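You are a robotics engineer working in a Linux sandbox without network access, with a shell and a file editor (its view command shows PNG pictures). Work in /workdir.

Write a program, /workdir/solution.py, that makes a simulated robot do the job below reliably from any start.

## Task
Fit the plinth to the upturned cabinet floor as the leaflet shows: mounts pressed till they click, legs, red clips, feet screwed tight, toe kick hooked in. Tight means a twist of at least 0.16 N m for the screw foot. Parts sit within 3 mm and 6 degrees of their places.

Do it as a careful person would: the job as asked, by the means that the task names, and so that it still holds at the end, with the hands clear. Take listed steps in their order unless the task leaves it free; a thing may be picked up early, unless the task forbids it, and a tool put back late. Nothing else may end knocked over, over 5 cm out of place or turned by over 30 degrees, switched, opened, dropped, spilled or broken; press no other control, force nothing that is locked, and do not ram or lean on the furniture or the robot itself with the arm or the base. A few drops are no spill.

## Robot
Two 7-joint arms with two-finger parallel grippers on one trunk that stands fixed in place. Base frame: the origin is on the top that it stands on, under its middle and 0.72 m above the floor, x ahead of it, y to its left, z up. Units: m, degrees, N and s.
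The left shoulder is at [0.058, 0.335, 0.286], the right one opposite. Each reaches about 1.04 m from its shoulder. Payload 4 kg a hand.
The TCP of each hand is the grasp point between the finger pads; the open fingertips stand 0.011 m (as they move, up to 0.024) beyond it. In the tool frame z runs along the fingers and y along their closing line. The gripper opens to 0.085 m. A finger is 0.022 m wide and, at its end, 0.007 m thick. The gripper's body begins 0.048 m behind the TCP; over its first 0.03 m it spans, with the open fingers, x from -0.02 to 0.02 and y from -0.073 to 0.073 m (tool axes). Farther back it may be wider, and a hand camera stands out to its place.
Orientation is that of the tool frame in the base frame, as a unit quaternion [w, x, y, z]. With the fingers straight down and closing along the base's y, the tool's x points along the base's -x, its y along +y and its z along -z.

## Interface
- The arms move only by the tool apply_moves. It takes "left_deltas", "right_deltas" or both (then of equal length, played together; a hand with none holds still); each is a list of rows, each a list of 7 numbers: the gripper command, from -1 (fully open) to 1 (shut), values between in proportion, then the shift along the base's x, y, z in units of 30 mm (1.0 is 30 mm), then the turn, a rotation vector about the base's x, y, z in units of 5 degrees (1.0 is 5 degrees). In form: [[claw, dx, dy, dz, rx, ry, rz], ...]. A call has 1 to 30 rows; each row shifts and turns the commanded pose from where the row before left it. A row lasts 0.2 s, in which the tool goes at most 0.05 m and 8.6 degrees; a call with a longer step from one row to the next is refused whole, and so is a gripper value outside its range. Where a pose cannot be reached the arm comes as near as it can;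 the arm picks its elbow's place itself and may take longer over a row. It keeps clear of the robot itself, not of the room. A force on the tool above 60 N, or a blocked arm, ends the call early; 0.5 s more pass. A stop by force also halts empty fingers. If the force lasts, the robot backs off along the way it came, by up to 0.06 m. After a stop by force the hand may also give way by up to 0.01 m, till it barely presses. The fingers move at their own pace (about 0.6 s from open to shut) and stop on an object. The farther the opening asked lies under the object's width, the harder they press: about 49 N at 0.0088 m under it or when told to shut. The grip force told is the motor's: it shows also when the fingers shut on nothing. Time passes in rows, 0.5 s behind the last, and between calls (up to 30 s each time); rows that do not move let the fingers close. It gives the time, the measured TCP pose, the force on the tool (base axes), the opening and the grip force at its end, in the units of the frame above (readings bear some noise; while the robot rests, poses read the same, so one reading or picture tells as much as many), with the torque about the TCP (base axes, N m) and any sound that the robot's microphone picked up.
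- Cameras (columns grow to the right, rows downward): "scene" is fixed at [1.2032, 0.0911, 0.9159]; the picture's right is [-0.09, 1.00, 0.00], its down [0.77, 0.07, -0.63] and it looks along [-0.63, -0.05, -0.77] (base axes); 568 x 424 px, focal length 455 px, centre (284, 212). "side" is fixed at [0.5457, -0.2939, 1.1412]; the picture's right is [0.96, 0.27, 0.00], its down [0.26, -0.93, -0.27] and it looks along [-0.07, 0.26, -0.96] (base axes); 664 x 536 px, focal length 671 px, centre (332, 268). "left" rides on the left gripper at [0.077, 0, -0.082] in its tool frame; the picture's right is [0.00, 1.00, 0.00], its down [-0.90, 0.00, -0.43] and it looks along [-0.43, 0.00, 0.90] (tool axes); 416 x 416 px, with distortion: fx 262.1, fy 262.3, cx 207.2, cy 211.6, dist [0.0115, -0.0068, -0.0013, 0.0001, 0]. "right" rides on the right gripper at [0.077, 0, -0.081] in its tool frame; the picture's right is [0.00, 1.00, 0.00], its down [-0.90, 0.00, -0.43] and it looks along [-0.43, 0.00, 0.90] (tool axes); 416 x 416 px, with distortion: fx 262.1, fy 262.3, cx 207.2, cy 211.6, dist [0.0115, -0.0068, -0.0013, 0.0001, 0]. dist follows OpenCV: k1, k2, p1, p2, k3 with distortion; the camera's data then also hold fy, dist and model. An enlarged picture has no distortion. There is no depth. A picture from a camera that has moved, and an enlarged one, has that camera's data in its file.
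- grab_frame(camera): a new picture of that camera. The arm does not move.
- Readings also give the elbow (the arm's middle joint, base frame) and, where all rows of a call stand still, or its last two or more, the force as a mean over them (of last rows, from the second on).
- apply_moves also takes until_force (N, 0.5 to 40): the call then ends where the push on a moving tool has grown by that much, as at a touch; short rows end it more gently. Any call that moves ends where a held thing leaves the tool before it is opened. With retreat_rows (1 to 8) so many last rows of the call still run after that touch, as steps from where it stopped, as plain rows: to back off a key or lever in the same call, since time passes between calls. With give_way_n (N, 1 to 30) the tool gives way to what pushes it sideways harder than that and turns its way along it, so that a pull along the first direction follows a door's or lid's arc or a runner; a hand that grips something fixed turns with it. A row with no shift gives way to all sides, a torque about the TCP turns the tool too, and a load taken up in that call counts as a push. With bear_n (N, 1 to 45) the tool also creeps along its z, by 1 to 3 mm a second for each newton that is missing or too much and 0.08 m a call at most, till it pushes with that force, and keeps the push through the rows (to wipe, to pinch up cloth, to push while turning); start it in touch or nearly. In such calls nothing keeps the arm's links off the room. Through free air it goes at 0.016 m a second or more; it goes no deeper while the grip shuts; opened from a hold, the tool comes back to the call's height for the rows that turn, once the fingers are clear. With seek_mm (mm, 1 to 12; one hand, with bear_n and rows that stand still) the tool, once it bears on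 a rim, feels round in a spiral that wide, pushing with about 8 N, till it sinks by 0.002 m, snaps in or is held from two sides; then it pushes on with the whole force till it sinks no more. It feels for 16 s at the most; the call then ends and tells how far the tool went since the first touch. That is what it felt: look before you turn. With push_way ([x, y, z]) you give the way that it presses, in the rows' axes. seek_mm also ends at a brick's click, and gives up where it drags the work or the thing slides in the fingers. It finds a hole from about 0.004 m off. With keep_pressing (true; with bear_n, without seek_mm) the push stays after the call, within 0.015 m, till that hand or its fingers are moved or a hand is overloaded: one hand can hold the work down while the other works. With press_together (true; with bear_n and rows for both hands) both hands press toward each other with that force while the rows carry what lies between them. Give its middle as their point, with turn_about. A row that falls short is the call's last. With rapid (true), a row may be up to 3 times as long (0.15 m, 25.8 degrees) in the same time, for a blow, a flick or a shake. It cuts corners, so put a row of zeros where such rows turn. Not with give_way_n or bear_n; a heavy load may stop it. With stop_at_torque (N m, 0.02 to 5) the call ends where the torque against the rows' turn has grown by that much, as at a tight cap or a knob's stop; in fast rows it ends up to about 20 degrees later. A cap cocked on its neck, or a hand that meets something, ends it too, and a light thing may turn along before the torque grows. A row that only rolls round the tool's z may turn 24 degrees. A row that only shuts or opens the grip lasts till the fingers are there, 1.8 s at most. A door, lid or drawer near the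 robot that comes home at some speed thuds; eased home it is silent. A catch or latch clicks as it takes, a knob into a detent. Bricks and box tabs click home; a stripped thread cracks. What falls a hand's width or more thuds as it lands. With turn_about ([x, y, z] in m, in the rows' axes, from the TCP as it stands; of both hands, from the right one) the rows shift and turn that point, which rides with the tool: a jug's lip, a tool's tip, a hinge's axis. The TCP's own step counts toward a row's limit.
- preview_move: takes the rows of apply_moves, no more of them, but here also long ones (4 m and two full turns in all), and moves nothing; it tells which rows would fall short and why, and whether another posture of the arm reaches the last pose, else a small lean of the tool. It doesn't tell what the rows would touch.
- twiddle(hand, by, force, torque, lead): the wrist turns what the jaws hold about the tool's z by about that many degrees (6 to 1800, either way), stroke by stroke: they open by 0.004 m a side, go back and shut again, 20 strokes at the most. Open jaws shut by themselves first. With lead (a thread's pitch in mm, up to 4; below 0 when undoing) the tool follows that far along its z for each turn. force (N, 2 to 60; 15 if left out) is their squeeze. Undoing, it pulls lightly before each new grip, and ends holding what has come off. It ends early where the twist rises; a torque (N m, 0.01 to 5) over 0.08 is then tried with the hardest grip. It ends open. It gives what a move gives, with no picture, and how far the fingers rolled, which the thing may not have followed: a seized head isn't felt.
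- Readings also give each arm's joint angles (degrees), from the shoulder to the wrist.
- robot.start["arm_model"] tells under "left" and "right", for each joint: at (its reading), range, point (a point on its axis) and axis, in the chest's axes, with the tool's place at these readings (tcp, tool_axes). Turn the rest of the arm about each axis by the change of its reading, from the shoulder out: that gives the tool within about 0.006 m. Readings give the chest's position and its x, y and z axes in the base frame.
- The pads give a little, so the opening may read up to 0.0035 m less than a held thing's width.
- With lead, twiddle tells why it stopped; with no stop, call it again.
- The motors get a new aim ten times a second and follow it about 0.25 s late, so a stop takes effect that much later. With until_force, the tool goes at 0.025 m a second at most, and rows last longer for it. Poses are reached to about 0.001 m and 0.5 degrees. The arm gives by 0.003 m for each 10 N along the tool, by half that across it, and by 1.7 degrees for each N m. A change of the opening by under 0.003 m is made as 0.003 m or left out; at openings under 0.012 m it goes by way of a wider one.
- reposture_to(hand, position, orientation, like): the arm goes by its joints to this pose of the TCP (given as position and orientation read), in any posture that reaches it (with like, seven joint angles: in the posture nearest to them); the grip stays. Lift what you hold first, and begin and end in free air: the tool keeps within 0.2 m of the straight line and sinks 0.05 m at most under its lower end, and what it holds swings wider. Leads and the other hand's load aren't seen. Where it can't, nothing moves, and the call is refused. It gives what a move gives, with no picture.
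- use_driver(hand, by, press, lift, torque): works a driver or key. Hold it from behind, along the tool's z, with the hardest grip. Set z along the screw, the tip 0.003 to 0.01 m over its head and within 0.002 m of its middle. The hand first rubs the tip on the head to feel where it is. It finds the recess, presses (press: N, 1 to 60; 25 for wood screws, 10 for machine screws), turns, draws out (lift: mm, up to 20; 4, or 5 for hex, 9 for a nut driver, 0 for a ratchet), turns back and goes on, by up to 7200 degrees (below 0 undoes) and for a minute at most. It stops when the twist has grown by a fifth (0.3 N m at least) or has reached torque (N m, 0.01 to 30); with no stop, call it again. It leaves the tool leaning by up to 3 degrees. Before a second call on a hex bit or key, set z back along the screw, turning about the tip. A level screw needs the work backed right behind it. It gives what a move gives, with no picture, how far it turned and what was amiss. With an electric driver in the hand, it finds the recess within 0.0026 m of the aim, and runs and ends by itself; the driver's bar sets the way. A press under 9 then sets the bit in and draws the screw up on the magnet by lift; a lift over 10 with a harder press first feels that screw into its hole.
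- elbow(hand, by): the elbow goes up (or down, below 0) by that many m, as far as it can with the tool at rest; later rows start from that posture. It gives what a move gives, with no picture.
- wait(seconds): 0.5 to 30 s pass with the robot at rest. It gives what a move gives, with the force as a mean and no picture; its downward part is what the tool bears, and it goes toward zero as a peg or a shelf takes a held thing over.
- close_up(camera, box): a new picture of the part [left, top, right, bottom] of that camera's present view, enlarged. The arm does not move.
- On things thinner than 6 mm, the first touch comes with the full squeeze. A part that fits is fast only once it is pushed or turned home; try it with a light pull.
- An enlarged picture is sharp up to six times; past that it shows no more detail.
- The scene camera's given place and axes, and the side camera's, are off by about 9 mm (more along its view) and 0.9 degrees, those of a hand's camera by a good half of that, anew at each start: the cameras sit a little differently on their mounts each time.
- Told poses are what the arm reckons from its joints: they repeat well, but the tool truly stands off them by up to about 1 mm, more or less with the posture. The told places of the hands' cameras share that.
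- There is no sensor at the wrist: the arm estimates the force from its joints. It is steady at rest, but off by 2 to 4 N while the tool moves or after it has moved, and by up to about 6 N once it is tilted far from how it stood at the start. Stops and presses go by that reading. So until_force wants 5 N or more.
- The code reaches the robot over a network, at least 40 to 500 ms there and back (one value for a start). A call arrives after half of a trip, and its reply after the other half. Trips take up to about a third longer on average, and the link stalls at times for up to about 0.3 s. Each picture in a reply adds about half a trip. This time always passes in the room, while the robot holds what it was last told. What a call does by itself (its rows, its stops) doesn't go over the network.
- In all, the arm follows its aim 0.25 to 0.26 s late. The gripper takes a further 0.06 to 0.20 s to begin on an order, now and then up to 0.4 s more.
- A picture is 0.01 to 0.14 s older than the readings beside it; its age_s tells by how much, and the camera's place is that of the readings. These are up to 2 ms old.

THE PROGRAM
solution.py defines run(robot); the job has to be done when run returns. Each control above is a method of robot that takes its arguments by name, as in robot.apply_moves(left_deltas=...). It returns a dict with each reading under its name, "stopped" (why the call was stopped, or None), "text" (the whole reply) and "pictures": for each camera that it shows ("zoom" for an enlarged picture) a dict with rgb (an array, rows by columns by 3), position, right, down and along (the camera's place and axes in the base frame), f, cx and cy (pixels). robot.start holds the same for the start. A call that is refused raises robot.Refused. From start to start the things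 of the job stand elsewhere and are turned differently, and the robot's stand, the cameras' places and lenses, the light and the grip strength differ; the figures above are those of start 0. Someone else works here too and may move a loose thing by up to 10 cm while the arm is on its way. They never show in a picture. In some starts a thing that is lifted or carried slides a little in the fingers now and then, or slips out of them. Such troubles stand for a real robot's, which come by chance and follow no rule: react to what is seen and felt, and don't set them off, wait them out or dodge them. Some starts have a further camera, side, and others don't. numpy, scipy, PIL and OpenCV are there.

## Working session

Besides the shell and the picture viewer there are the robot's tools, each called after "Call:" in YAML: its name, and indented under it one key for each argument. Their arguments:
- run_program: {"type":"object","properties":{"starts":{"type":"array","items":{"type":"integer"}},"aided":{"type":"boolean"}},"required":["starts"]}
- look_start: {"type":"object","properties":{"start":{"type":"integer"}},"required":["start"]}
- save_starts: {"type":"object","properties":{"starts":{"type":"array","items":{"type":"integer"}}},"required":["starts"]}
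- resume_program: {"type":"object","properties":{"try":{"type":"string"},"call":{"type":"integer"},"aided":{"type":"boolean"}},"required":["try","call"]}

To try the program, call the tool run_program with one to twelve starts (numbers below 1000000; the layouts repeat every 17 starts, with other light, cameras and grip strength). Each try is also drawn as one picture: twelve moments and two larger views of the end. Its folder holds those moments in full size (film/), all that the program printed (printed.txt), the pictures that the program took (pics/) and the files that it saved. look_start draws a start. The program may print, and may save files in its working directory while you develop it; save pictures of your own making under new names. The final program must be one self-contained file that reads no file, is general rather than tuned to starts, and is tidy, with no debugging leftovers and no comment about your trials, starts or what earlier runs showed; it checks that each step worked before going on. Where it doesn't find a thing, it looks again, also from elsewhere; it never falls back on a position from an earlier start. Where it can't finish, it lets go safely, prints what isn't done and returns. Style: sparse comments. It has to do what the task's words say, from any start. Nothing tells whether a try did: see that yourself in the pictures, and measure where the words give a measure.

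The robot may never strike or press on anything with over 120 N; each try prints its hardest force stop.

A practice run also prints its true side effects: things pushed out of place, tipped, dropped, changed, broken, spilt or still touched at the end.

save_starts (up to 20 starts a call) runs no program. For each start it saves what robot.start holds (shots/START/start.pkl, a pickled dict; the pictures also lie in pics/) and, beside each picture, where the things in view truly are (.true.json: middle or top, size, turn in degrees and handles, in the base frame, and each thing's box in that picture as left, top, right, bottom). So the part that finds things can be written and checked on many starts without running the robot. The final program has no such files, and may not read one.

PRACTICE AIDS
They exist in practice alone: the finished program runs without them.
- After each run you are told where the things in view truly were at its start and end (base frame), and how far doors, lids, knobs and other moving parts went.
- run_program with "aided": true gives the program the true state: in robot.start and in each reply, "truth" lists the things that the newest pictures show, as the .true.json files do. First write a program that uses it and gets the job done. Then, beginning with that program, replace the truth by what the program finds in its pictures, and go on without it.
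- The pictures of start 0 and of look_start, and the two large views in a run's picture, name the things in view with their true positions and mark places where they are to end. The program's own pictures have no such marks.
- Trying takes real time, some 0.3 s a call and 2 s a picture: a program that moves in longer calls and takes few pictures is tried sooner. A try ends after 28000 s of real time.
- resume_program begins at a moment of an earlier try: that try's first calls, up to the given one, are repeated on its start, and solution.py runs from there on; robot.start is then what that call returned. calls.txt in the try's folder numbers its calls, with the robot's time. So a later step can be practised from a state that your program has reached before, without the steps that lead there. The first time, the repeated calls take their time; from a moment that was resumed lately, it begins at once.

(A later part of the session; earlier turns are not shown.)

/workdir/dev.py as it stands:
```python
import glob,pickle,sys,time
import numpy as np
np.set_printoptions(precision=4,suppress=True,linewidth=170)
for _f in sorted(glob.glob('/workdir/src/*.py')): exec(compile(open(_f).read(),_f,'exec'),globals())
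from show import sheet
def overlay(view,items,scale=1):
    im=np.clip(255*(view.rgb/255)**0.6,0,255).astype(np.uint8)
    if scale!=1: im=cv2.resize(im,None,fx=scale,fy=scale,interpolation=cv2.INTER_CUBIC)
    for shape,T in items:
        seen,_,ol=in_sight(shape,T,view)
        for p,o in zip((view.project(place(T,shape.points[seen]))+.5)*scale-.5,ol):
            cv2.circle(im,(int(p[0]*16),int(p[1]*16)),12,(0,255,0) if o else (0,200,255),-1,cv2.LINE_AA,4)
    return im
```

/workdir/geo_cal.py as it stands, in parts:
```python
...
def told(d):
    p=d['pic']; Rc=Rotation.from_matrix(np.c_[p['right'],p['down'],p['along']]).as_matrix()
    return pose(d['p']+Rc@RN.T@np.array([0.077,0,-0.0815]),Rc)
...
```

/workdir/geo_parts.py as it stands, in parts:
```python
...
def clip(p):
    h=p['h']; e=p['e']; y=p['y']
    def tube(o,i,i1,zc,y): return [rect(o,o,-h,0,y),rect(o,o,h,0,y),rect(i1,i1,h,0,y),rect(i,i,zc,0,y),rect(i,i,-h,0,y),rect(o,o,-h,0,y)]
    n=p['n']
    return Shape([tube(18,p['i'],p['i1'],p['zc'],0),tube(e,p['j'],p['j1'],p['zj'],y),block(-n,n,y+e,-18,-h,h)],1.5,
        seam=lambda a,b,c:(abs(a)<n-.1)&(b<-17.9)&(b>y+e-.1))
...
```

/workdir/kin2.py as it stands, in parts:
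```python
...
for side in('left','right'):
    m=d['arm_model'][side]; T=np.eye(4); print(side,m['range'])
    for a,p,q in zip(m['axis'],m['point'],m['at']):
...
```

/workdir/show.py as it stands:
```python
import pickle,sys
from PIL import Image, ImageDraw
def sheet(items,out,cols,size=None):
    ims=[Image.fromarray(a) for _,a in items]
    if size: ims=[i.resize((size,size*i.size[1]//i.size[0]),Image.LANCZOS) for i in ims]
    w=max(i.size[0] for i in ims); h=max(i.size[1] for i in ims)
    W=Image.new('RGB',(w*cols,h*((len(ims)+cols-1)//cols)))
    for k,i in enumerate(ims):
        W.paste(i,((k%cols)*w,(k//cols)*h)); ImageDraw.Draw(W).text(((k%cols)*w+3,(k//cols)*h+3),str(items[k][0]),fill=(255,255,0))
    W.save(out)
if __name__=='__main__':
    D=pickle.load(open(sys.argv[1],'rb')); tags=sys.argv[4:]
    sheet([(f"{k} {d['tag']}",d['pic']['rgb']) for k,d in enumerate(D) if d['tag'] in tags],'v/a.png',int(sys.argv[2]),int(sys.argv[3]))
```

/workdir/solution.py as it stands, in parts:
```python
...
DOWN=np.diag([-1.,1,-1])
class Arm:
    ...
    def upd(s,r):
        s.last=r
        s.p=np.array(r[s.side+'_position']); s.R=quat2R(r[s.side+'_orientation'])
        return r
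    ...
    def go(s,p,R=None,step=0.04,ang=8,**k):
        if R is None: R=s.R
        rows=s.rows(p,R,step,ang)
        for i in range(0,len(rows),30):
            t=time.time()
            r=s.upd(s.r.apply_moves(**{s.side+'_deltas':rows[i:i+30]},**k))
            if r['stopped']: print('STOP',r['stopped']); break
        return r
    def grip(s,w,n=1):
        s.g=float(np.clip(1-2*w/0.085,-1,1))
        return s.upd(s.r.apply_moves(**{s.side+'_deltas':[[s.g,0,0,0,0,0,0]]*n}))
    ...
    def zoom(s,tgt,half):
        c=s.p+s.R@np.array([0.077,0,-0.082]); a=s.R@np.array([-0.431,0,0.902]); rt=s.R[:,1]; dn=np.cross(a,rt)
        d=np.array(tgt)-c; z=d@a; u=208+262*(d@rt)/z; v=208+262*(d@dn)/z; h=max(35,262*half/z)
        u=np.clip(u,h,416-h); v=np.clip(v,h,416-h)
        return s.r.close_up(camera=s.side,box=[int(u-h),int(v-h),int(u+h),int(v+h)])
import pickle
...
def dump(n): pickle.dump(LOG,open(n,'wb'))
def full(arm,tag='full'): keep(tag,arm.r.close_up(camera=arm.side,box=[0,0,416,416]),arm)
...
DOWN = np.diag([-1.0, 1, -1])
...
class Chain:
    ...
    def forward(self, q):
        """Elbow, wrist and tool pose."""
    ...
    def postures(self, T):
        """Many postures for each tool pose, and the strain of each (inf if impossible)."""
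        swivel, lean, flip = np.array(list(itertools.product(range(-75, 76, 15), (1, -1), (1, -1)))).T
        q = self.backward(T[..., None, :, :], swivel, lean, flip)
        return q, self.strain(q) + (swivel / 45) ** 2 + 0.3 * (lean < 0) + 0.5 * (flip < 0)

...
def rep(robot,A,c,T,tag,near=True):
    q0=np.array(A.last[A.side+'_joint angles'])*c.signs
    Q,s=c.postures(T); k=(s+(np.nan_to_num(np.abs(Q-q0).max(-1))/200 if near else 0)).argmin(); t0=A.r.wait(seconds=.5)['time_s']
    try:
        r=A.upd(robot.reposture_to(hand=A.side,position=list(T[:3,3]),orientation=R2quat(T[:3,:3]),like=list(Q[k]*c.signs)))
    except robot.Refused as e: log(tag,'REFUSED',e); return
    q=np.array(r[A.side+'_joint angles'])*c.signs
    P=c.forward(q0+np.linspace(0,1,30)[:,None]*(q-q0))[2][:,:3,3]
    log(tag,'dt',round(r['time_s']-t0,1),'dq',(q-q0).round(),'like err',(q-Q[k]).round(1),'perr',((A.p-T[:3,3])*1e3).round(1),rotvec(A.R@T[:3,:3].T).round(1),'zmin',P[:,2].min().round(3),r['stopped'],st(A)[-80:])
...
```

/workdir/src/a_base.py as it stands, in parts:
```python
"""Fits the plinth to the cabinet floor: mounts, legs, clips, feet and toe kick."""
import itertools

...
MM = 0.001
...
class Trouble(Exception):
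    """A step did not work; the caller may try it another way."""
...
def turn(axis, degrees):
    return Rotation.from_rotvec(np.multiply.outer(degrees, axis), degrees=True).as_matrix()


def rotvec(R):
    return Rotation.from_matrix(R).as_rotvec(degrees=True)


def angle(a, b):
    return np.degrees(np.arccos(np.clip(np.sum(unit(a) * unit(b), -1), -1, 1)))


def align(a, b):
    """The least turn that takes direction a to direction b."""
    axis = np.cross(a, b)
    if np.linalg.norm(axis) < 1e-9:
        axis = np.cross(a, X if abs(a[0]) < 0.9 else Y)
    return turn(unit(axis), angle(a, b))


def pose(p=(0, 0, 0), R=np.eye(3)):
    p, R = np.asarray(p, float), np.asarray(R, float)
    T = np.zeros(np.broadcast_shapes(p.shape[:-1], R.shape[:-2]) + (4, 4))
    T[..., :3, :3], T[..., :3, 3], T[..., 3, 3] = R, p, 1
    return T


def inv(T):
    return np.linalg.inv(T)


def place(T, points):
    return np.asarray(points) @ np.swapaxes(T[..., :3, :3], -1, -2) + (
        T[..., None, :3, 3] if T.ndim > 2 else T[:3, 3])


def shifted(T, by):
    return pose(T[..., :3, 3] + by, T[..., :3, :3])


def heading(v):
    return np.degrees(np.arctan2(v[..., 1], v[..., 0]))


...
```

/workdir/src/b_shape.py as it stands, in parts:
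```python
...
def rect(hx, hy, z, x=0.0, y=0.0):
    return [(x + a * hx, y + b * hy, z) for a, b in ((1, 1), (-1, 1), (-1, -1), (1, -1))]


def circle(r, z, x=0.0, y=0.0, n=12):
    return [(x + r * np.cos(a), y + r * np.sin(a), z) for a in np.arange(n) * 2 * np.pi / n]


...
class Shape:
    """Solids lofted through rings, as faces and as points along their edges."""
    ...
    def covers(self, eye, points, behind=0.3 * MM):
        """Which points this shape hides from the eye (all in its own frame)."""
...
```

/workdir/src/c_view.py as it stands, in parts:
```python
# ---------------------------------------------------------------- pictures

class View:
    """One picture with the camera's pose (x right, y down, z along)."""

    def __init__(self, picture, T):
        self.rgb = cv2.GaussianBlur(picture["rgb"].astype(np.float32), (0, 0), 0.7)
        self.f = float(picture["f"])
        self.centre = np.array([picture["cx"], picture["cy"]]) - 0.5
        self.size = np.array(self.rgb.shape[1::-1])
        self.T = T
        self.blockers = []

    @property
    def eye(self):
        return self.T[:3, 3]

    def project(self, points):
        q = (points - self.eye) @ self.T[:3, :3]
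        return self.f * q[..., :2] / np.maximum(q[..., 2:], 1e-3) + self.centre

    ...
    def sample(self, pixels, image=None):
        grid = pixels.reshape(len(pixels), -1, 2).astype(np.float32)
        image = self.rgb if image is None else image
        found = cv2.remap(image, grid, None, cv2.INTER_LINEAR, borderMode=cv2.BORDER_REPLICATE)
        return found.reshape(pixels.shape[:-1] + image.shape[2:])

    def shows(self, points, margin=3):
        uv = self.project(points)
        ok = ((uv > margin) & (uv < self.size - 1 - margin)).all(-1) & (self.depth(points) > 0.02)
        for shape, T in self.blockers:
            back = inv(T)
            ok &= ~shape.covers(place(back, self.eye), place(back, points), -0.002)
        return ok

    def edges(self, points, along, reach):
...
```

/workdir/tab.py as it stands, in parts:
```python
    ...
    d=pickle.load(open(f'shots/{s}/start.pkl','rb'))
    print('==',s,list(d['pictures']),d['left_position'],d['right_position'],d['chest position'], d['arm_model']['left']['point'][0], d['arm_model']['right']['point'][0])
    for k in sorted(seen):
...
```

```bash
cd /workdir
cat > src/e_models.py <<'EOF'
# ---------------------------------------------------------------- solids (given in mm)

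def slab(x0, x1, y0, y1, z0, z1):
    return np.array([x0 + x1, y0 + y1, z0 + z1, abs(x1 - x0), abs(y1 - y0), abs(z1 - z0), 0, 0]) / 2 * MM


def rod(r, z0, z1, x=0, y=0):
    return np.array([x, y, (z0 + z1) / 2, 0, 0, (z1 - z0) / 2, r, 0]) * MM


def extent(solids):
    return solids[:, 3:6] + solids[:, 6:7] * (1, 1, 0) + solids[:, 7:]


def distance(solids, points):
    """Signed distance to solids: rows of middle, half size, radius in plan and radius all round."""
    x, y, z = np.moveaxis(abs(points[..., None, :] - solids[:, :3]) - solids[:, 3:6], -1, 0)
    plan = np.hypot(np.maximum(x, 0), np.maximum(y, 0)) + np.minimum(np.maximum(x, y), 0) - solids[:, 6]
    gap = np.hypot(np.maximum(plan, 0), np.maximum(z, 0)) + np.minimum(np.maximum(plan, z), 0)
    return (gap - solids[:, 7]).min(-1)


def balls(solids, largest=0.02):
    """Spheres that fill the solids and stand out of them a little."""
    found = []
    for middle, half in zip(solids[:, :3], extent(solids)):
        r = np.clip(half.min(), 0.00325, largest)
        spans = [np.linspace(-h + 0.6 * r, h - 0.6 * r, int(np.ceil((h - 0.6 * r) / r * 1.25)) + 1)
                 if h > 1.05 * r else [0.0] for h in half]
        found += [(*(middle + p), r) for p in itertools.product(*spans)]
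    return np.array(found)


def carried(T, spheres):
    centres = place(T, spheres[:, :3])
    return np.concatenate([centres, np.broadcast_to(spheres[:, 3:], centres.shape[:-1] + (1,))], -1)


def outline(solids):
    """The shape of the solids, for what they hide."""
    rings = [[circle(r, z + s * hz, x, y) if r else rect(hx, hy, z + s * hz, x, y) for s in (-1, 1)]
             for x, y, z, hx, hy, hz, r, _ in solids / MM]
    return Shape(rings, spacing=100)


class Body:
    def __init__(self, solids, T=np.eye(4), shape=None):
        self.solids, self.T, self.shape = np.array(solids), T, shape
        self.low = (self.solids[:, :3] - extent(self.solids)).min(0)
        self.high = (self.solids[:, :3] + extent(self.solids)).max(0)


def clearance(bodies, spheres, most=0.03):
    """The least gap between each set of spheres and the bodies or the bench top."""
    flat = spheres.reshape(-1, 4)
    centres, radii = flat[:, :3], flat[:, 3]
    gaps = np.minimum(centres[:, 2] - radii, most)
    low, high, reach = centres.min(0), centres.max(0), radii[:, None] + most
    for body in bodies:
        middle = place(body.T, (body.low + body.high) / 2)
        if np.linalg.norm(middle - np.clip(middle, low, high)) > np.linalg.norm(body.high - body.low) / 2 + reach.max():
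            continue
        local = (centres - body.T[:3, 3]) @ body.T[:3, :3]
        near = np.flatnonzero(((local > body.low - reach) & (local < body.high + reach)).all(1))
        gaps[near] = np.minimum(gaps[near], distance(body.solids, local[near]) - radii[near])
    return gaps.reshape(spheres.shape[:-1]).min(-1)


# ---------------------------------------------------------------- the gripper

FULL_OPEN = 0.085


def fingertip(width):
    """How far the fingertips stand beyond the TCP."""
    return np.sqrt(0.05715 ** 2 - (width / 2 - 0.005) ** 2) - 0.0325


class Hand:
    """The gripper at an opening of so many whole millimetres."""

    def __init__(self, opening):
        h, t = opening / 2, fingertip(opening * MM) / MM
        fingers = [slab(-x, x, s * y0, s * y1, z0, z1) for s in (1, -1) for x, y0, y1, z0, z1 in (
            (11, h, h + 6.5, t - 42.5, t), (8, h + 6.5, h + 13, t - 42, t - 8),
            (18, h + 4, h + 30, t - 64, t - 44), (14, 36, max(61, h + 28), -100, t - 60))]
        self.front = np.array(fingers + [slab(-20, 20, -42, 42, -90, -51)])
        self.solids = np.vstack([self.front, slab(-36, 36, -36, 36, -150, -92), slab(-54, -31, -14, 14, -120, -78),
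                                 slab(40, 96, -15, 15, -122, -80), slab(0, 76, -45, 45, -195, -150)])
        self.balls = balls(self.solids)

    @functools.cached_property
    def shape(self):
        return outline(self.front)


@functools.cache
def hand_at(opening):
    return Hand(opening)


def hand(width):
    return hand_at(int(np.clip(round(width / MM), 0, 85)))


# ---------------------------------------------------------------- the jig, from the middle of the floor

FLOOR_TOP = 0.032
CORNERS = np.array([(x, y, 0) for y in (-45, 65) for x in (-115, 115)]) * MM
HOLES = np.array([corner + (x, 0, FLOOR_TOP) for corner in CORNERS for x in (-0.016, 0.016)])
JIG = np.array([slab(-160, 160, -105, 105, 14, 32), slab(-440, 440, -140, 190, 0, 14),
                slab(-390, -210, -112.5, 37.5, 14, 28), slab(185, 415, 85, 135, 14, 29),
                slab(-110, 110, -117, 117, 14, 26), slab(-172, 172, -63, 63, 14, 26)]
               + [slab(x - 9, x + 9, y - 6, y + 6, 14, 42) for x in (-60, 60) for y in (144, 168)])
EOF
sed -i 's/^import itertools/import functools\nimport itertools/' src/a_base.py
cat > src/g_arm.py <<'EOF'
# ---------------------------------------------------------------- cameras and arms

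def camera_pose(picture):
    axes = np.column_stack([picture[k] for k in ("right", "down", "along")])
    return pose(picture["position"], Rotation.from_matrix(axes).as_matrix())


class Camera:
    """A fixed camera, or one that rides on an arm; mount is its pose as measured."""

    def __init__(self, rig, name, arm=None):
        picture = rig.robot.start["pictures"][name]
        self.rig, self.name, self.arm = rig, name, arm
        self.told = inv(arm.T) @ camera_pose(picture) if arm else camera_pose(picture)
        self.mount = self.told
        self.f, self.centre = picture["f"], np.array([picture["cx"], picture["cy"]])
        self.size = np.array(picture["rgb"].shape[1::-1])

    def enlarge(self, low, high):
        box = [int(v) for v in (*low, *high)]
        return self.rig.call("close_up", camera=self.name, box=box)["pictures"]["zoom"]

    def view(self, picture):
        tool = np.eye(4)
        if self.arm:
            tool = pose(self.arm.T[:3, 3], camera_pose(picture)[:3, :3] @ self.told[:3, :3].T)
        view = View(picture, self, tool)
        view.blockers = [(hand(arm.width).shape, arm.T) for arm in self.rig.arms]
        return view

    def close_up(self, points):
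        """A picture enlarged to just hold the points."""
        q = place(inv((self.arm.T if self.arm else np.eye(4)) @ self.mount), points)
        pixels = self.f * q[:, :2] / np.maximum(q[:, 2:], 0.02) + self.centre
        low, high = np.clip(pixels.min(0), 0, self.size), np.clip(pixels.max(0), 0, self.size)
        side = int(np.clip(1.1 * (high - low).max() + 16, 80, self.size.min()))
        low = np.clip((low + high - side) // 2, 0, self.size - side)
        return self.view(self.enlarge(low, low + side))

    def panorama(self, tiles=2):
        """The whole view, put together from enlarged tiles."""
        size, span = self.size * tiles, self.size // tiles + 4
        whole = {"f": self.f * tiles, "cx": self.centre[0] * tiles, "cy": self.centre[1] * tiles}
        rgb = np.zeros((size[1], size[0], 3), np.uint8)
        for cell in itertools.product(range(tiles), repeat=2):
            low = np.array(cell) * (self.size - span) // (tiles - 1)
            tile = self.enlarge(low, low + span)
            s = whole["f"] / tile["f"]
            warp = np.array([[s, 0, whole["cx"] - 0.5 - s * (tile["cx"] - 0.5)],
                             [0, s, whole["cy"] - 0.5 - s * (tile["cy"] - 0.5)]])
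            (u0, v0), (u1, v1) = np.array(cell) * self.size, (np.array(cell) + 1) * self.size
            rgb[v0:v1, u0:u1] = cv2.warpAffine(tile["rgb"], warp, tuple(size), flags=cv2.INTER_CUBIC,
                                               borderMode=cv2.BORDER_REPLICATE)[v0:v1, u0:u1]
        return self.view({**tile, **whole, "rgb": rgb})


class Arm(Chain):
    LEVERS = np.radians([0.8, 0.8, 0.6, 0.6, 0.35, 0.35, 0.17])

    def __init__(self, rig, side):
        start = rig.robot.start
        points = start["arm_model"][side]["point"]
        super().__init__(np.add(start["chest position"], (*points[0][:2], points[1][2])))
        self.rig, self.side = rig, side
        self.read(start)
        self.claw = -1.0
        self.load = self.grip = None
        self.camera = Camera(rig, side, self)
        column = np.array([rod(50, 0, 335, *self.shoulder[:2] / MM)])
        self.column = Body(column, shape=outline(column))

    def read(self, reply):
        if f"{self.side}_position" in reply:
            w, x, y, z = reply[f"{self.side}_orientation"]
            self.T = pose(reply[f"{self.side}_position"], Rotation.from_quat([x, y, z, w]).as_matrix())
            self.q = self.signs * reply[f"{self.side}_joint angles"]
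            self.width = reply[f"{self.side}_grip_width"]
            self.force = np.array(reply[f"{self.side}_wrist_force"])

    @property
    def other(self):
        return next(arm for arm in self.rig.arms if arm is not self)

    # ---- where the arm has room

    def links(self, q):
        """Spheres along the upper arm, those beyond it up to the gripper, and the tool pose."""
        elbow, wrist, T = self.forward(q)

        def along(a, b, shares, r):
            centres = a[..., None, :] + np.array(shares)[:, None] * (b - a)[..., None, :]
            return np.concatenate([centres, np.full(centres.shape[:-1] + (1,), r)], -1)

        upper = along(self.shoulder + 0 * elbow, elbow, np.linspace(0.2, 1, 8), 0.062)
        lower = np.concatenate([along(elbow, wrist, np.linspace(0.15, 1, 7), 0.056),
                                along(wrist, T[..., :3, 3], (0.13, 0.26, 0.39, 0.5), 0.052)], -2)
        return upper, lower, T

    def bodies(self, q=None, width=None):
        """This arm as an obstacle."""
        upper, lower, T = self.links(self.q if q is None else q)
        spheres = np.vstack([upper, lower])
        return [Body(np.column_stack([spheres[:, :3], np.zeros((len(spheres), 4)), spheres[:, 3] + 0.01])),
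                Body(hand(self.width if width is None else width).solids, T)]

    def link_room(self, q, bodies):
        upper, lower, T = self.links(q)
        fist = carried(T, np.array([(0, 0, -0.08, 0.07), (0.07, 0, -0.1, 0.03), (0.05, 0, -0.17, 0.045)]))
        far = np.concatenate([lower[..., 4:, :], fist], -2)
        fold = np.linalg.norm(far[..., None, :3] - upper[..., None, :5, :3], axis=-1) - far[..., 3:] - 0.062
        return np.minimum.reduce([clearance(bodies, np.concatenate([upper, lower], -2)) - 0.005,
                                  clearance([self.column], lower) - 0.005, fold.min((-1, -2))])

    def room(self, q, bodies):
        """The least gap of the arm, as it is gripping now, in each posture."""
        spheres = hand(self.width).balls
        if self.load:
            spheres = np.vstack([spheres, carried(self.grip, self.load.kind.balls)])
        return np.minimum(self.link_room(q, bodies),
                          clearance(bodies + [self.column], carried(self.forward(q)[2], spheres)))

    def posture(self, poses, bodies, near=None):
        """Cost and joint angles of the best posture that goes through these tool poses in a row."""
        q, strain = self.postures(np.asarray(poses))
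        cost = strain.max(0) + np.where((abs(np.diff(q, axis=0)) < 45).all((0, 2)), 0, np.inf)
        if near is not None:
            cost = cost + np.nan_to_num(abs(q[0] - near).max(-1)) / 120
        some = np.flatnonzero(np.isfinite(cost))
        if not len(some):
            return np.inf, None
        cost = cost[some] + cramp(self.link_room(q[:, some], bodies).min(0), 0.025)
        return cost.min(), q[0, some[cost.argmin()]]

    def passable(self, a, b, bodies):
        """Whether the straight way between two postures is clear, and high over the loose things."""
        steps = int(np.linalg.norm((b - a) * self.LEVERS) / 0.012) + 3
        q = np.linspace(a, b, steps)
        gaps = self.room(q, bodies)
        T = self.forward(q)[2]
        tips = place(T, self.grip[:3, 3][None] if self.load else np.zeros((1, 3)))[:, 0]
        away = np.linalg.norm(tips - tips[[0, -1], None], axis=-1)
        least = np.minimum((gaps[[0, -1], None] + 0.25 * away).min(0), 0.02) - 0.002
        lowest = np.minimum((tips[[0, -1], 2, None] + 0.25 * away).min(0), 0.13) - 0.012
        return bool((gaps >= least).all() and (tips[:, 2] >= lowest).all())

    def route(self, goal, bodies):
        """Postures to go through on the way to the goal, or None."""
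        if self.passable(self.q, goal, bodies):
            return [goal]
        random = np.random.default_rng(self.rig.calls)
        nodes = [self.q, goal]
        for q in (self.q, goal, (self.q + goal) / 2):
            for rise in (0.05, 0.12, 0.24):
                options, strain = self.postures(shifted(self.forward(q)[2], rise * Z))
                cost = strain + np.nan_to_num(abs(options - q).max(-1)) / 10
                nodes += [options[cost.argmin()]] * bool(np.isfinite(cost.min()))
        known = {(0, 1): False}
        for extra in (0, 60, 150):
            fresh = self.q + random.uniform(0, 1, (extra, 1)) * (goal - self.q) + random.normal(0, 1, (extra, 7)) * (
                20, 20, 20, 20, 20, 20, 45) - (0, 15, 0, 0, 0, 0, 0)
            nodes += list(fresh[np.isfinite(self.strain(fresh))]) if extra else []
            gaps = self.room(np.array(nodes), bodies)
            times = abs(np.array(nodes)[:, None] - nodes).max(-1) / 20 + 1.5
            times += 4 * np.maximum(self.forward(np.array(nodes))[2][:, 2, 3] - 0.2, 0)
            queue, done = [(times[0, 1], 0.0, [0])], set()
            while queue:
                _, spent, way = heapq.heappop(queue)
                edge = tuple(way[-2:])
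                if way[-1] in done:
                    continue
                if len(way) > 1 and edge not in known:
                    known[edge] = self.passable(nodes[edge[0]], nodes[edge[1]], bodies)
                if len(way) > 1 and not known[edge]:
                    continue
                if way[-1] == 1:
                    return [nodes[k] for k in way[1:]]
                done.add(way[-1])
                for k in range(1, len(nodes)):
                    if k not in done and (k == 1 or gaps[k] > 0.012):
                        cost = spent + times[way[-1], k]
                        heapq.heappush(queue, (cost + times[k, 1] * (k != 1), cost, way + [k]))
        return None

    # ---- moving

    def rows(self, rows, **options):
        rows = [[self.claw, *map(float, row)] for row in rows]
        return self.rig.call("apply_moves", **{f"{self.side}_deltas": rows}, **options)

    def slide(self, T, pace=0.04, **options):
        """A straight move; tells why it stopped early, if it did."""
        shift, spin = T[:3, 3] - self.T[:3, 3], rotvec(T[:3, :3] @ self.T[:3, :3].T)
        count = int(np.clip(np.ceil(max(np.linalg.norm(shift) / pace, np.linalg.norm(spin) / 6)), 1, 30))
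        return self.rows([np.r_[shift / 0.03, spin / 5] / count] * count, **options)["stopped"]

    def jaws(self, width):
        self.claw = float(np.clip(1 - 2 * width / FULL_OPEN, -1, 1))
        self.rows([np.zeros(6)])

    def swing(self, goal):
        """Goes straight by the joints, in pieces along which the tool strays little."""
        way = self.forward(np.linspace(self.q, goal, 15))[2]
        p = way[:, :3, 3]
        stray = np.linalg.norm(p - np.linspace(p[0], p[-1], 15), axis=1).max()
        if stray > 0.16 or p[:, 2].min() < min(p[0, 2], p[-1, 2]) - 0.035:
            self.swing((self.q + goal) / 2)
            return self.swing(goal)
        x, y, z, w = Rotation.from_matrix(way[-1, :3, :3]).as_quat().tolist()
        reply = self.rig.call("reposture_to", hand=self.side, position=p[-1].tolist(), orientation=[w, x, y, z],
                              like=(goal * self.signs).tolist())
        if reply["stopped"]:
            raise Trouble(f"the {self.side} arm was stopped on its way: {reply['stopped']}")

    def go(self, goal):
        way = self.route(goal, self.rig.obstacles(self) + self.other.bodies())
        if way is None:
            raise Trouble(f"no clear way for the {self.side} arm")
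        for q in way:
            self.swing(q)

    def park(self):
        """Out to its own side, clear of the work and of the other arm."""
        home = pose(self.shoulder + (0.32, 0.24 * self.out, 0.13), turn(Z, 180 + 35 * self.out) @ DOWN)
        if np.linalg.norm(self.T[:3, 3] - home[:3, 3]) > 0.02:
            options = [(*self.posture([home @ pose(R=turn(Z, a))], self.rig.obstacles(self), self.q), a)
                       for a in range(-120, 121, 30)]
            self.go(min(options, key=lambda option: option[0] + abs(option[2]) / 200)[1])


def cramp(gap, wanted):
    """The cost of a gap that is smaller than wanted."""
    return np.where(gap > 0, 3 * np.maximum(1 - gap / wanted, 0) ** 2, np.inf)


def cheapest(bounds, weigh, most=400):
    """The best of many options; weigh(k) gives (cost, plan) and is never under bounds[k]."""
    best = (np.inf, None)
    for k in np.argsort(bounds, kind="stable")[:most]:
        if bounds[k] >= best[0]:
            break
        best = min(best, weigh(k), key=lambda option: option[0])
    return best


class Rig:
    """The robot and what is known of the things round it."""

    def __init__(self, robot):
        self.robot = robot
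        self.calls = 0
        self.heard = []
        self.arms = [Arm(self, side) for side in ("left", "right")]
        self.fixed = [Camera(self, name) for name in ("scene", "side") if name in robot.start["pictures"]]
        self.mast = Body([rod(60, 0, 1200)], shape=outline(np.array([rod(40, 0, 1200)])))
        self.fixtures = [Body([slab(150, 1500, -1000, 1000, 0, 200)])]
        self.parts = []

    def call(self, name, **arguments):
        try:
            reply = getattr(self.robot, name)(**arguments)
        except self.robot.Refused as refusal:
            raise Trouble(f"{name} was refused: {refusal}") from None
        finally:
            self.calls += 1
        for arm in self.arms:
            arm.read(reply)
        if reply.get("heard"):
            self.heard.append(str(reply["heard"]))
        return reply

    def obstacles(self, arm, but=()):
        spared = (arm.load, *but)
        return self.fixtures + [self.mast, arm.other.column] + [p for p in self.parts if p not in spared]

    def blockers(self, but=()):
        bodies = self.fixtures + [self.mast] + [arm.column for arm in self.arms] + self.parts
        return [(body.shape, body.T) for body in bodies if body.shape and body not in but]

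    def viewpoint(self, arm, spots, distance, earlier):
        """The cost and posture for seeing the spots well, and otherwise than the earlier views."""
        middle = spots.mean(0)
        ways = np.array([turn(Z, a) @ turn(Y, b) @ Z for b in (12, 27, 42) for a in range(0, 360, 30)])
        hidden = np.array([hidden_from(middle + distance * way, spots, self.blockers()).mean() for way in ways])
        for view in earlier:
            hidden += np.maximum(1 - angle(ways, view.eye - middle) / 45, 0) ** 2
        aimed = np.array([pose(middle + distance * way, align(Z, way) @ turn(Z, roll) @ DOWN @ turn(X, -9))
                          for way in ways for roll in range(0, 360, 30)])
        tools = aimed @ inv(arm.camera.mount)
        bounds = 12 * np.repeat(hidden, 12) + (angle(tools[:, :3, 2], -Z) / 40) ** 2
        for view in earlier:
            if view.camera is arm.camera:
                bounds += np.maximum(1 - angle(tools[:, :3, 0], view.tool[:3, 0]) / 90, 0) ** 2 * 3
        bodies = self.obstacles(arm)

        def weigh(k):
            cost, q = arm.posture([tools[k]], bodies, arm.q)
            return cost + bounds[k] + (0 if q is None else cramp(arm.room(q, bodies) - 0.01, 0.02)), q

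        return cheapest(bounds + arm.postures(tools)[1].min(-1), weigh)

    def look(self, spots, distance, earlier=(), arms=None, tiles=2):
        """A new view of the spots by whichever hand's camera gets there best."""
        options = [(*self.viewpoint(arm, spots, distance, earlier), arm) for arm in arms or self.arms]
        cost, q, arm = min(options, key=lambda option: option[0])
        if not np.isfinite(cost):
            raise Trouble("no place to look from")
        arm.other.park()
        if arm.claw > -1 and not arm.load:
            arm.jaws(FULL_OPEN)
        arm.go(q)
        self.call("wait", seconds=0.5)
        return arm.camera.panorama(tiles) if tiles > 1 else arm.camera.close_up(spots)
EOF
sed -i 's/^import itertools/import heapq\nimport itertools/' src/a_base.py
python3 - <<'EOF'
s=open('/workdir/src/c_view.py').read()
s=s.replace('''class View:
    """One picture with the camera's pose (x right, y down, z along)."""

    def __init__(self, picture, T):''','''def hidden_from(eye, points, blockers):
    hidden = np.zeros(len(points), bool)
    for shape, T in blockers:
        back = inv(T)
        hidden |= shape.covers(place(back, eye), place(back, points), -0.002)
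    return hidden


class View:
    """One picture with the camera's pose (x right, y down, z along)."""

    def __init__(self, picture, camera, tool):''')
s=s.replace('''        self.T = T
        self.blockers = []
''','''        self.camera, self.tool = camera, tool
        self.T = tool @ camera.mount
        self.blockers = []
''')
s=s.replace('''        for shape, T in self.blockers:
            back = inv(T)
            ok &= ~shape.covers(place(back, self.eye), place(back, points), -0.002)
        return ok
''','''        return ok & ~hidden_from(self.eye, points, self.blockers)
''')
open('/workdir/src/c_view.py','w').write(s)
EOF
cat > src/h_floor.py <<'EOF'
# ---------------------------------------------------------------- the floor, and the cameras measured by it

def grid(xs, ys, z=0.0):
    x, y = np.meshgrid(xs, ys)
    return np.stack([x, y, np.full(x.shape, z)], -1)


def dark_spots(view, middle, reach):
    """Round dark spots of a hole's size in the plane of the floor."""
    steps = np.arange(-reach, reach, MM)
    plane = grid(middle[0] + steps, middle[1] + steps, FLOOR_TOP)
    pixels = view.project(plane)
    grey = view.sample(pixels).mean(2)
    ground = cv2.medianBlur(grey.astype(np.uint8), 21) + 1.0
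    dark = 1 - grey / ground
    inside = ((pixels > 4) & (pixels < view.size - 5)).all(-1)
    count, _, stats, centres = cv2.connectedComponentsWithStats(((dark > 0.33) & inside).astype(np.uint8))
    spots = []
    for (_, _, w, h, area), centre in zip(stats[1:], centres[1:]):
        u, v = centre.round().astype(int)
        if 25 < area < 95 and max(w, h) < 14 and area > 0.55 * w * h and 9 < min(u, v) and max(u, v) < len(steps) - 10:
            patch = np.s_[v - 9:v + 10, u - 9:u + 10]
            radius = np.linalg.norm(plane[patch] - plane[v, u], axis=-1)
            if inside[patch].all() and dark[patch][radius > 0.008].max() < 0.25:
                weight = np.clip(dark[patch] / dark[patch].max() - 0.25, 0, 0.4) * (radius < 0.008)
                spots.append(np.tensordot(weight, plane[patch], 2) / weight.sum())
    return np.reshape(spots, (-1, 3))


def match_holes(spots, near=None):
    """The floor's pose that puts most holes on spots, and the pairs (hole, spot)."""
    best = (0, None, [])
    spans = np.linalg.norm(spots[:, None] - spots, axis=-1)
    for a, b in itertools.combinations(range(len(HOLES)), 2):
        span = np.linalg.norm(HOLES[b] - HOLES[a])
        for i, j in np.argwhere(abs(spans - span) < 0.002 + 0.02 * span):
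            R = turn(Z, heading(spots[j] - spots[i]) - heading(HOLES[b] - HOLES[a]))
            T = pose((spots[i] + spots[j] - R @ (HOLES[a] + HOLES[b])) / 2, R)
            if near is not None and (angle(R[:, 0], near[:3, 0]) > 5
                                     or np.linalg.norm(T[:3, 3] - near[:3, 3]) > 0.045):
                continue
            misses = np.linalg.norm(place(T, HOLES)[:, None] - spots, axis=-1)
            merit = np.maximum(1 - (misses.min(1) / 0.006) ** 2, 0).sum()
            if merit > best[0]:
                best = merit, T, [(k, misses[k].argmin()) for k in np.flatnonzero(misses.min(1) < 0.005)]
    return best[1:]


def find_floor(view):
    """The jig's pose, or None; the holes lie nearer to the floor's back edge than to its front."""
    T, pairs = match_holes(dark_spots(view, (0.55, 0), 0.55))
    if len(pairs) < 6:
        return None

    def colours(T, ys):
        points = place(T, grid(np.r_[-150:-115:5, 120:155:5] * MM, np.multiply(ys, MM), FLOOR_TOP).reshape(-1, 3))
        return np.log(view.sample(view.project(points)) + 5)

    middle = np.median(colours(T, (-10, 10, 30)), 0)
    options = T, T @ pose((0, 0.02, 0), turn(Z, 180))
    return min(options, key=lambda T: np.linalg.norm(colours(T, (-98, -94, -90)) - middle, axis=1).mean())


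def calibrate(views, jig):
    """Fits the jig's pose and the cameras' mounts to the holes; gives the pose and each view's count."""
    cameras = list(dict.fromkeys(view.camera for view in views))
    sightings = []
    for view in views:
        spots = dark_spots(view, jig[:3, 3], 0.23)
        pairs = match_holes(spots, jig)[1] if len(spots) else []
        holes, found = np.array(pairs if len(pairs) >= 4 else np.zeros((0, 2)), int).T
        sightings.append((HOLES[holes], (view.project(spots[found]) - view.centre) / view.f))

    def unpack(x):
        mounts = [camera.told @ pose(v[:3] * MM, Rotation.from_rotvec(v[3:], degrees=True).as_matrix())
                  for camera, v in zip(cameras, x[3:].reshape(-1, 6))]
        return jig @ pose((*x[:2] * MM, 0), turn(Z, x[2])), dict(zip(cameras, mounts))

    def misses(x):
        T, mounts = unpack(x)
        found = [0.3 * (x[3:].reshape(-1, 6) / (5, 5, 5, 0.6, 0.6, 0.6)).ravel()]
        for view, (holes, rays) in zip(views, sightings):
            q = place(inv(view.tool @ mounts[view.camera]) @ T, holes)
            found.append((q[:, :2] - rays * q[:, 2:]).ravel() / MM * (1 if view.camera.arm else 0.6))
        return np.concatenate(found)

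    x = least_squares(misses, np.zeros(3 + 6 * len(cameras))).x
    T, mounts = unpack(least_squares(misses, x, loss="soft_l1", f_scale=0.5).x)
    for camera in cameras:
        camera.mount = mounts[camera]
    for view in views:
        view.T = view.tool @ view.camera.mount
    return T, [len(holes) for holes, _ in sightings]
EOF
cat > exp7.py <<'EOF'
import pickle,time
LOGF=open('log.txt','w')
def log(*a): print(*a,file=LOGF,flush=True)
def run(robot):
    np.set_printoptions(precision=4,suppress=True,linewidth=170)
    t0=time.time(); rig=Rig(robot); out=[]; truth={}
    orig=rig.call
    def call(name,**k):
        r=orig(name,**k)
        for t in r.get('truth') or []: truth[(t['name'],tuple(t['centre']))]=t
        extra={k:v for k,v in r.items() if k.startswith('the ') or k=='heard'}
        if name!='close_up' or extra: log(name,r.get('time_s'),r.get('stopped'),extra,round(time.time()-t0))
        return r
    rig.call=call
    oview=Camera.view
    def view(self,picture):
        v=oview(self,picture); out.append(dict(pic=picture,cam=self.name,told=self.told,tool=v.tool,hands=[(a.width,a.T) for a in rig.arms],q=[a.q for a in rig.arms])); return v
    Camera.view=view
    try:
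        for arm in rig.arms: arm.slide(shifted(arm.T,Z*max(0,0.38-arm.T[2,3])))
        for arm in rig.arms: arm.park()
        views=[rig.fixed[0].panorama(2)]
        jig=find_floor(views[0]); log('jig',jig[:3,3],heading(jig[:3,0]))
        rig.fixtures=[Body(JIG,jig,outline(JIG)),Body([slab(-600,600,-200,220,0,115)],jig),Body([slab(-280,280,240,480,0,265)],jig,outline(np.array([slab(-200,200,330,400,0,230),slab(-160,160,152,160,0,112)])))]
        for arm,x in zip(rig.arms[::-1],(-0.33,0.35)):
            mine=[]
            spots=place(jig,grid(x+np.linspace(-.15,.15,5),np.linspace(-.15,.26,6),0.035).reshape(-1,3))
            for k in range(3): mine.append(rig.look(spots,0.45,mine,[arm],3)); log('view',mine[-1].eye,arm.q.round())
            cal=[]
            for k in range(2): cal.append(rig.look(place(jig,grid([-.15,0,.15],[-.1,0,.15],0.035).reshape(-1,3)),0.38,cal+mine[-1:],[arm],2)); log('cal',cal[-1].eye,arm.q.round())
            views+=mine+cal
        jig,n=calibrate(views,jig); log('jig',jig[:3,3],heading(jig[:3,0]),n)
        for a in rig.arms: d=inv(a.camera.told)@a.camera.mount; log(d[:3,3]*1e3,rotvec(d[:3,:3]))
    finally:
        pickle.dump(dict(views=out,truth=list(truth.values())),open('survey.pkl','wb'))
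EOF
cat > cat.sh <<'EOF'
#!/bin/bash
# usage: cat.sh [tail files]: builds solution.py from src/ plus the given files
python3 - "$@" <<'PY'
import glob,sys
parts=[open(f).read().strip('\n') for f in sorted(glob.glob('/workdir/src/*.py'))+sys.argv[1:]]
open('/workdir/solution.py','w').write('\n\n\n'.join(parts)+'\n')
PY
EOF
chmod +x cat.sh; ./cat.sh exp7.py
cat > t3.py <<'EOF'
from dev import *
class Fake:
    Refused=KeyError
    def __init__(s,n): s.start=pickle.load(open(f'shots/{n}/start.pkl','rb'))
print(len(hand(.04).balls))
for n in [0,1,6,7,9,12,13,50]:
    rig=Rig(Fake(n)); t=time.time()
    v=rig.fixed[0].view(rig.robot.start['pictures']['scene']); J=find_floor(v)
    print(n,None if J is None else (J[:3,3],heading(J[:3,0])),time.time()-t)
    for arm in rig.arms:
        arm.swing=lambda q: (print('  swing',q.round()),setattr(arm,'q',q),setattr(arm,'T',arm.forward(q)[2]))
        arm.park()
    print(time.time()-t)
EOF
python3 t3.py
```

```text
243
0 (array([ 0.523 , -0.0101,  0.    ]), np.float64(44.94449017424648)) 0.21773838996887207
  swing [37. 12. -0. 73.  0. 95. 92.]
  swing [-37.  12.   0.  73.  -0.  95. -32.]
0.24922585487365723
1 None 0.12538838386535645
  swing [37. 12. -0. 73.  0. 95. 92.]
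  swing [-37.  12.   0.  73.  -0.  95.  58.]
0.15978789329528809
6 None 0.11918163299560547
  swing [  3.  14.  46.  74. -10.  96.  13.]
  swing [-37.  12.   0.  73.  -0.  95. -92.]
0.153336763381958
7 None 0.11187291145324707
  swing [37. 12. -0. 73.  0. 95. 92.]
  swing [-37.  12.   0.  73.  -0.  95. -62.]
0.1408076286315918
9 None 0.11612153053283691
  swing [-107.  -14.  135.   74.   10.   95.   55.]
  swing [-37.  12.   0.  73.  -0.  95. -92.]
0.14585256576538086
12 None 0.11968374252319336
  swing [37. 12. -0. 73.  0. 95. 92.]
  swing [-37.  12.   0.  73.  -0.  95. -92.]
0.15026140213012695
13 None 0.11301612854003906
  swing [  37.   12.   -0.   73.    0.   95. -118.]
  swing [-37.  12.   0.  73.  -0.  95. -62.]
0.14044499397277832
50 None 0.11810302734375
  swing [37. 12. -0. 73.  0. 95. 62.]
  swing [-37.  12.   0.  73.  -0.  95. -92.]
0.14859724044799805
```

```bash
cd /workdir && sed -i 's/rig.fixed\[0\].panorama(2)/rig.fixed[0].panorama(3)/' exp7.py && ./cat.sh exp7.py
```

```text
(no output)
```

Call:
run_program:
  starts: [9,12]
  aided: true

```text
start 9: the program crashed; ended at 16 s after 13 calls; force stops 0; side effects: none; picture: runs/011_start9/film.png
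truly, at the start (base frame, m): square plinth leg middle [0.569, 0.216, 0.056], turned 45.0 degrees; square plinth leg middle [0.825, 0.26, 0.056], turned 31.0 degrees; square plinth leg middle [0.527, 0.392, 0.013], turned -115.0 degrees; square plinth leg middle [0.445, 0.285, 0.013], turned 78.0 degrees; toe kick clip middle [0.652, 0.167, 0.022], turned 60.0 degrees; toe kick clip middle [0.741, 0.408, 0.015], turned -61.0 degrees; toe kick middle [0.383, 0.105, 0.063], turned 45.0 degrees; leg mount middle [0.281, -0.14, 0.03], turned 44.0 degrees; leg mount middle [0.169, -0.118, 0.032], turned 117.0 degrees; leg mount middle [0.253, -0.398, 0.023], turned 71.0 degrees; leg mount middle [0.13, -0.223, 0.032], turned -12.0 degrees; screw foot middle [0.09, -0.13, 0.021], turned -135.0 degrees; screw foot middle [0.154, 0.001, 0.014], turned 177.0 degrees; screw foot middle [0.722, 0.213, 0.028], turned -100.0 degrees; screw foot middle [0.708, 0.086, 0.028], turned 138.0 degrees; plinth leaflet middle [0.217, 0.241, 0.133], turned 47.0 degrees
truly, at the end (base frame, m): square plinth leg middle [0.569, 0.216, 0.056], turned 45.0 degrees; square plinth leg middle [0.825, 0.26, 0.056], turned 31.0 degrees; square plinth leg middle [0.527, 0.392, 0.013], turned -115.0 degrees; square plinth leg middle [0.445, 0.285, 0.013], turned 78.0 degrees; toe kick clip middle [0.652, 0.167, 0.022], turned 60.0 degrees; toe kick clip middle [0.741, 0.408, 0.015], turned -61.0 degrees; toe kick middle [0.383, 0.105, 0.063], turned 45.0 degrees; leg mount middle [0.281, -0.14, 0.03], turned 44.0 degrees; leg mount middle [0.169, -0.118, 0.032], turned 117.0 degrees; leg mount middle [0.253, -0.398, 0.023], turned 71.0 degrees; leg mount middle [0.13, -0.223, 0.032], turned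 -12.0 degrees; screw foot middle [0.09, -0.13, 0.021], turned -135.0 degrees; screw foot middle [0.154, 0.001, 0.014], turned 177.0 degrees; screw foot middle [0.722, 0.213, 0.028], turned -100.0 degrees; screw foot middle [0.708, 0.086, 0.028], turned 138.0 degrees
Traceback (most recent call last):
  File "solution.py", line 881, in run
    jig=find_floor(views[0]); log('jig',jig[:3,3],heading(jig[:3,0]))
                                        ~~~^^^^^^
TypeError: 'NoneType' object is not subscriptable

start 12: the program ran to its end; ended at 83 s after 104 calls; force stops 0; side effects: none; picture: runs/011_start12/film.png
truly, at the start (base frame, m): square plinth leg middle [0.45, 0.255, 0.056], turned 90.0 degrees; square plinth leg middle [0.729, 0.256, 0.042], turned -1.0 degrees; square plinth leg middle [0.65, 0.442, 0.056], turned -164.0 degrees; square plinth leg middle [0.352, 0.293, 0.042], turned -64.0 degrees; toe kick clip middle [0.53, 0.435, 0.022], turned -114.0 degrees; toe kick clip middle [0.604, 0.504, 0.008], turned -76.0 degrees; toe kick middle [0.396, 0.045, 0.063], turned 90.0 degrees; leg mount middle [0.64, -0.305, 0.034], turned 90.0 degrees; leg mount middle [0.356, -0.24, 0.023], turned -38.0 degrees; leg mount middle [0.418, -0.348, 0.032], turned -38.0 degrees; leg mount middle [0.621, -0.425, 0.016], turned 21.0 degrees; screw foot middle [0.449, -0.248, 0.028], turned -15.0 degrees; screw foot middle [0.506, -0.371, 0.028], turned 93.0 degrees; screw foot middle [0.556, 0.359, 0.028], turned -149.0 degrees; screw foot middle [0.356, 0.378, 0.021], turned 89.0 degrees; upturned cabinet floor middle [0.56, 0.045, 0.023], turned 90.0 degrees
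truly, at the end (base frame, m): square plinth leg middle [0.45, 0.255, 0.056], turned 90.0 degrees; square plinth leg middle [0.729, 0.256, 0.042], turned -1.0 degrees; square plinth leg middle [0.65, 0.442, 0.056], turned -164.0 degrees; square plinth leg middle [0.352, 0.293, 0.042], turned -64.0 degrees; toe kick clip middle [0.53, 0.435, 0.022], turned -114.0 degrees; toe kick clip middle [0.604, 0.504, 0.008], turned -76.0 degrees; toe kick middle [0.396, 0.045, 0.063], turned 90.0 degrees; leg mount middle [0.64, -0.305, 0.034], turned 90.0 degrees; leg mount middle [0.356, -0.24, 0.023], turned -38.0 degrees; leg mount middle [0.418, -0.348, 0.032], turned -38.0 degrees; leg mount middle [0.621, -0.425, 0.016], turned 21.0 degrees; screw foot middle [0.449, -0.248, 0.028], turned -15.0 degrees; screw foot middle [0.506, -0.371, 0.028], turned 93.0 degrees; screw foot middle [0.556, 0.359, 0.028], turned -149.0 degrees; screw foot middle [0.356, 0.378, 0.021], turned 89.0 degrees; upturned cabinet floor middle [0.56, 0.045, 0.023], turned 90.0 degrees
```

```bash
cd /workdir; for d in $(ls -d runs/* | tail -2); do echo $d; cut -c1-200 $d/log.txt; done
```

```text
runs/011_start12
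apply_moves 1.2 None {} 1
apply_moves 2.2 None {} 2
reposture_to 5.7 None {} 5
reposture_to 9.1 None {} 9
jig [ 0.5623  0.028  -0.    ] 90.25504380801061
reposture_to 14.4 None {} 17
wait 15.6 None {} 18
view [ 0.4277 -0.2557  0.475 ] [  -5.   12.    2.   79.    8.   88. -124.]
reposture_to 24.0 None {} 28
wait 25.2 None {} 29
view [ 0.6114 -0.479   0.4357] [-27.  29.   0.  63.  22.  95. -23.]
reposture_to 31.1 None {} 36
wait 32.3 None {} 37
view [ 0.3584 -0.5629  0.3691] [-43.   3.  -5. 107.  31.  72.  35.]
reposture_to 38.3 None {} 45
wait 39.5 None {} 46
cal [ 0.695  -0.0579  0.3736] [ 14.  46.   0.  43.  23.  93. -11.]
reposture_to 43.2 None {} 50
wait 44.3 None {} 51
cal [0.4595 0.1769 0.3731] [ 52.  38.   0.  54. -15.  85. -38.]
reposture_to 48.8 None {} 57
reposture_to 51.0 None {} 58
wait 52.1 None {} 59
view [0.5528 0.2972 0.4753] [ 8. 19. -2. 69. -4. 90. 66.]
reposture_to 58.1 None {} 68
wait 59.2 None {} 69
view [0.5061 0.5815 0.4362] [ 40.  16.   1.  82. -24.  83.  11.]
reposture_to 67.1 None {} 79
wait 68.2 None {} 80
view [0.2453 0.2268 0.3694] [-36. -14.  -0. 120.  26.  66. 105.]
reposture_to 76.2 None {} 90
wait 77.3 None {} 91
cal [0.6729 0.248  0.3172] [  5.  38.   0.  73. -36.  80.  10.]
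reposture_to 81.1 None {} 95
wait 82.3 None {} 96
cal [ 0.5461 -0.0509  0.4065] [-35.  29.  -2.  66.   4.  77.  24.]
jig [ 0.5596  0.045  -0.    ] 90.03090349087233 [8, 4, 8, 8, 8, 8, 0, 8, 4, 8, 8]
[-2.7488 -0.0385  0.3508] [0.3195 0.1977 0.2906]
[ 0.9876 -2.0536 -3.3665] [0.309  0.3432 0.2353]
runs/011_start9
apply_moves 1.0 None {} 1
apply_moves 2.5 None {} 2
reposture_to 9.3 None {} 8
reposture_to 13.5 None {} 11
```

```bash
cd /workdir && cat >> dev.py <<'EOF'
class FakeCam:
    def __init__(s,name,told): s.name=name; s.told=s.mount=told; s.arm=name in('left','right')
def load(path):
    D=pickle.load(open(path,'rb')); cams={}; views=[]
    for d in D['views']:
        c=cams.setdefault(d['cam'],FakeCam(d['cam'],d['told'])); v=View(d['pic'],c,d['tool'])
        v.blockers=[(hand(w).shape,T) for w,T in d['hands']]; v.q=d['q']; views.append(v)
    return views,D['truth']
def u8(v): return np.clip(v.rgb,0,255).astype(np.uint8)
EOF
cat > t4.py <<'EOF'
from dev import *
vs,tr=load('runs/011_start9/survey.pkl'); v=vs[0]
im=u8(v); sp=dark_spots(v,(.55,0),.55); print(len(sp))
for p in v.project(sp): cv2.circle(im,tuple(p.astype(int)),9,(0,255,0))
sheet([(0,im)],'v/a.png',1,1400)
EOF
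python3 t4.py
```

```text
18
```

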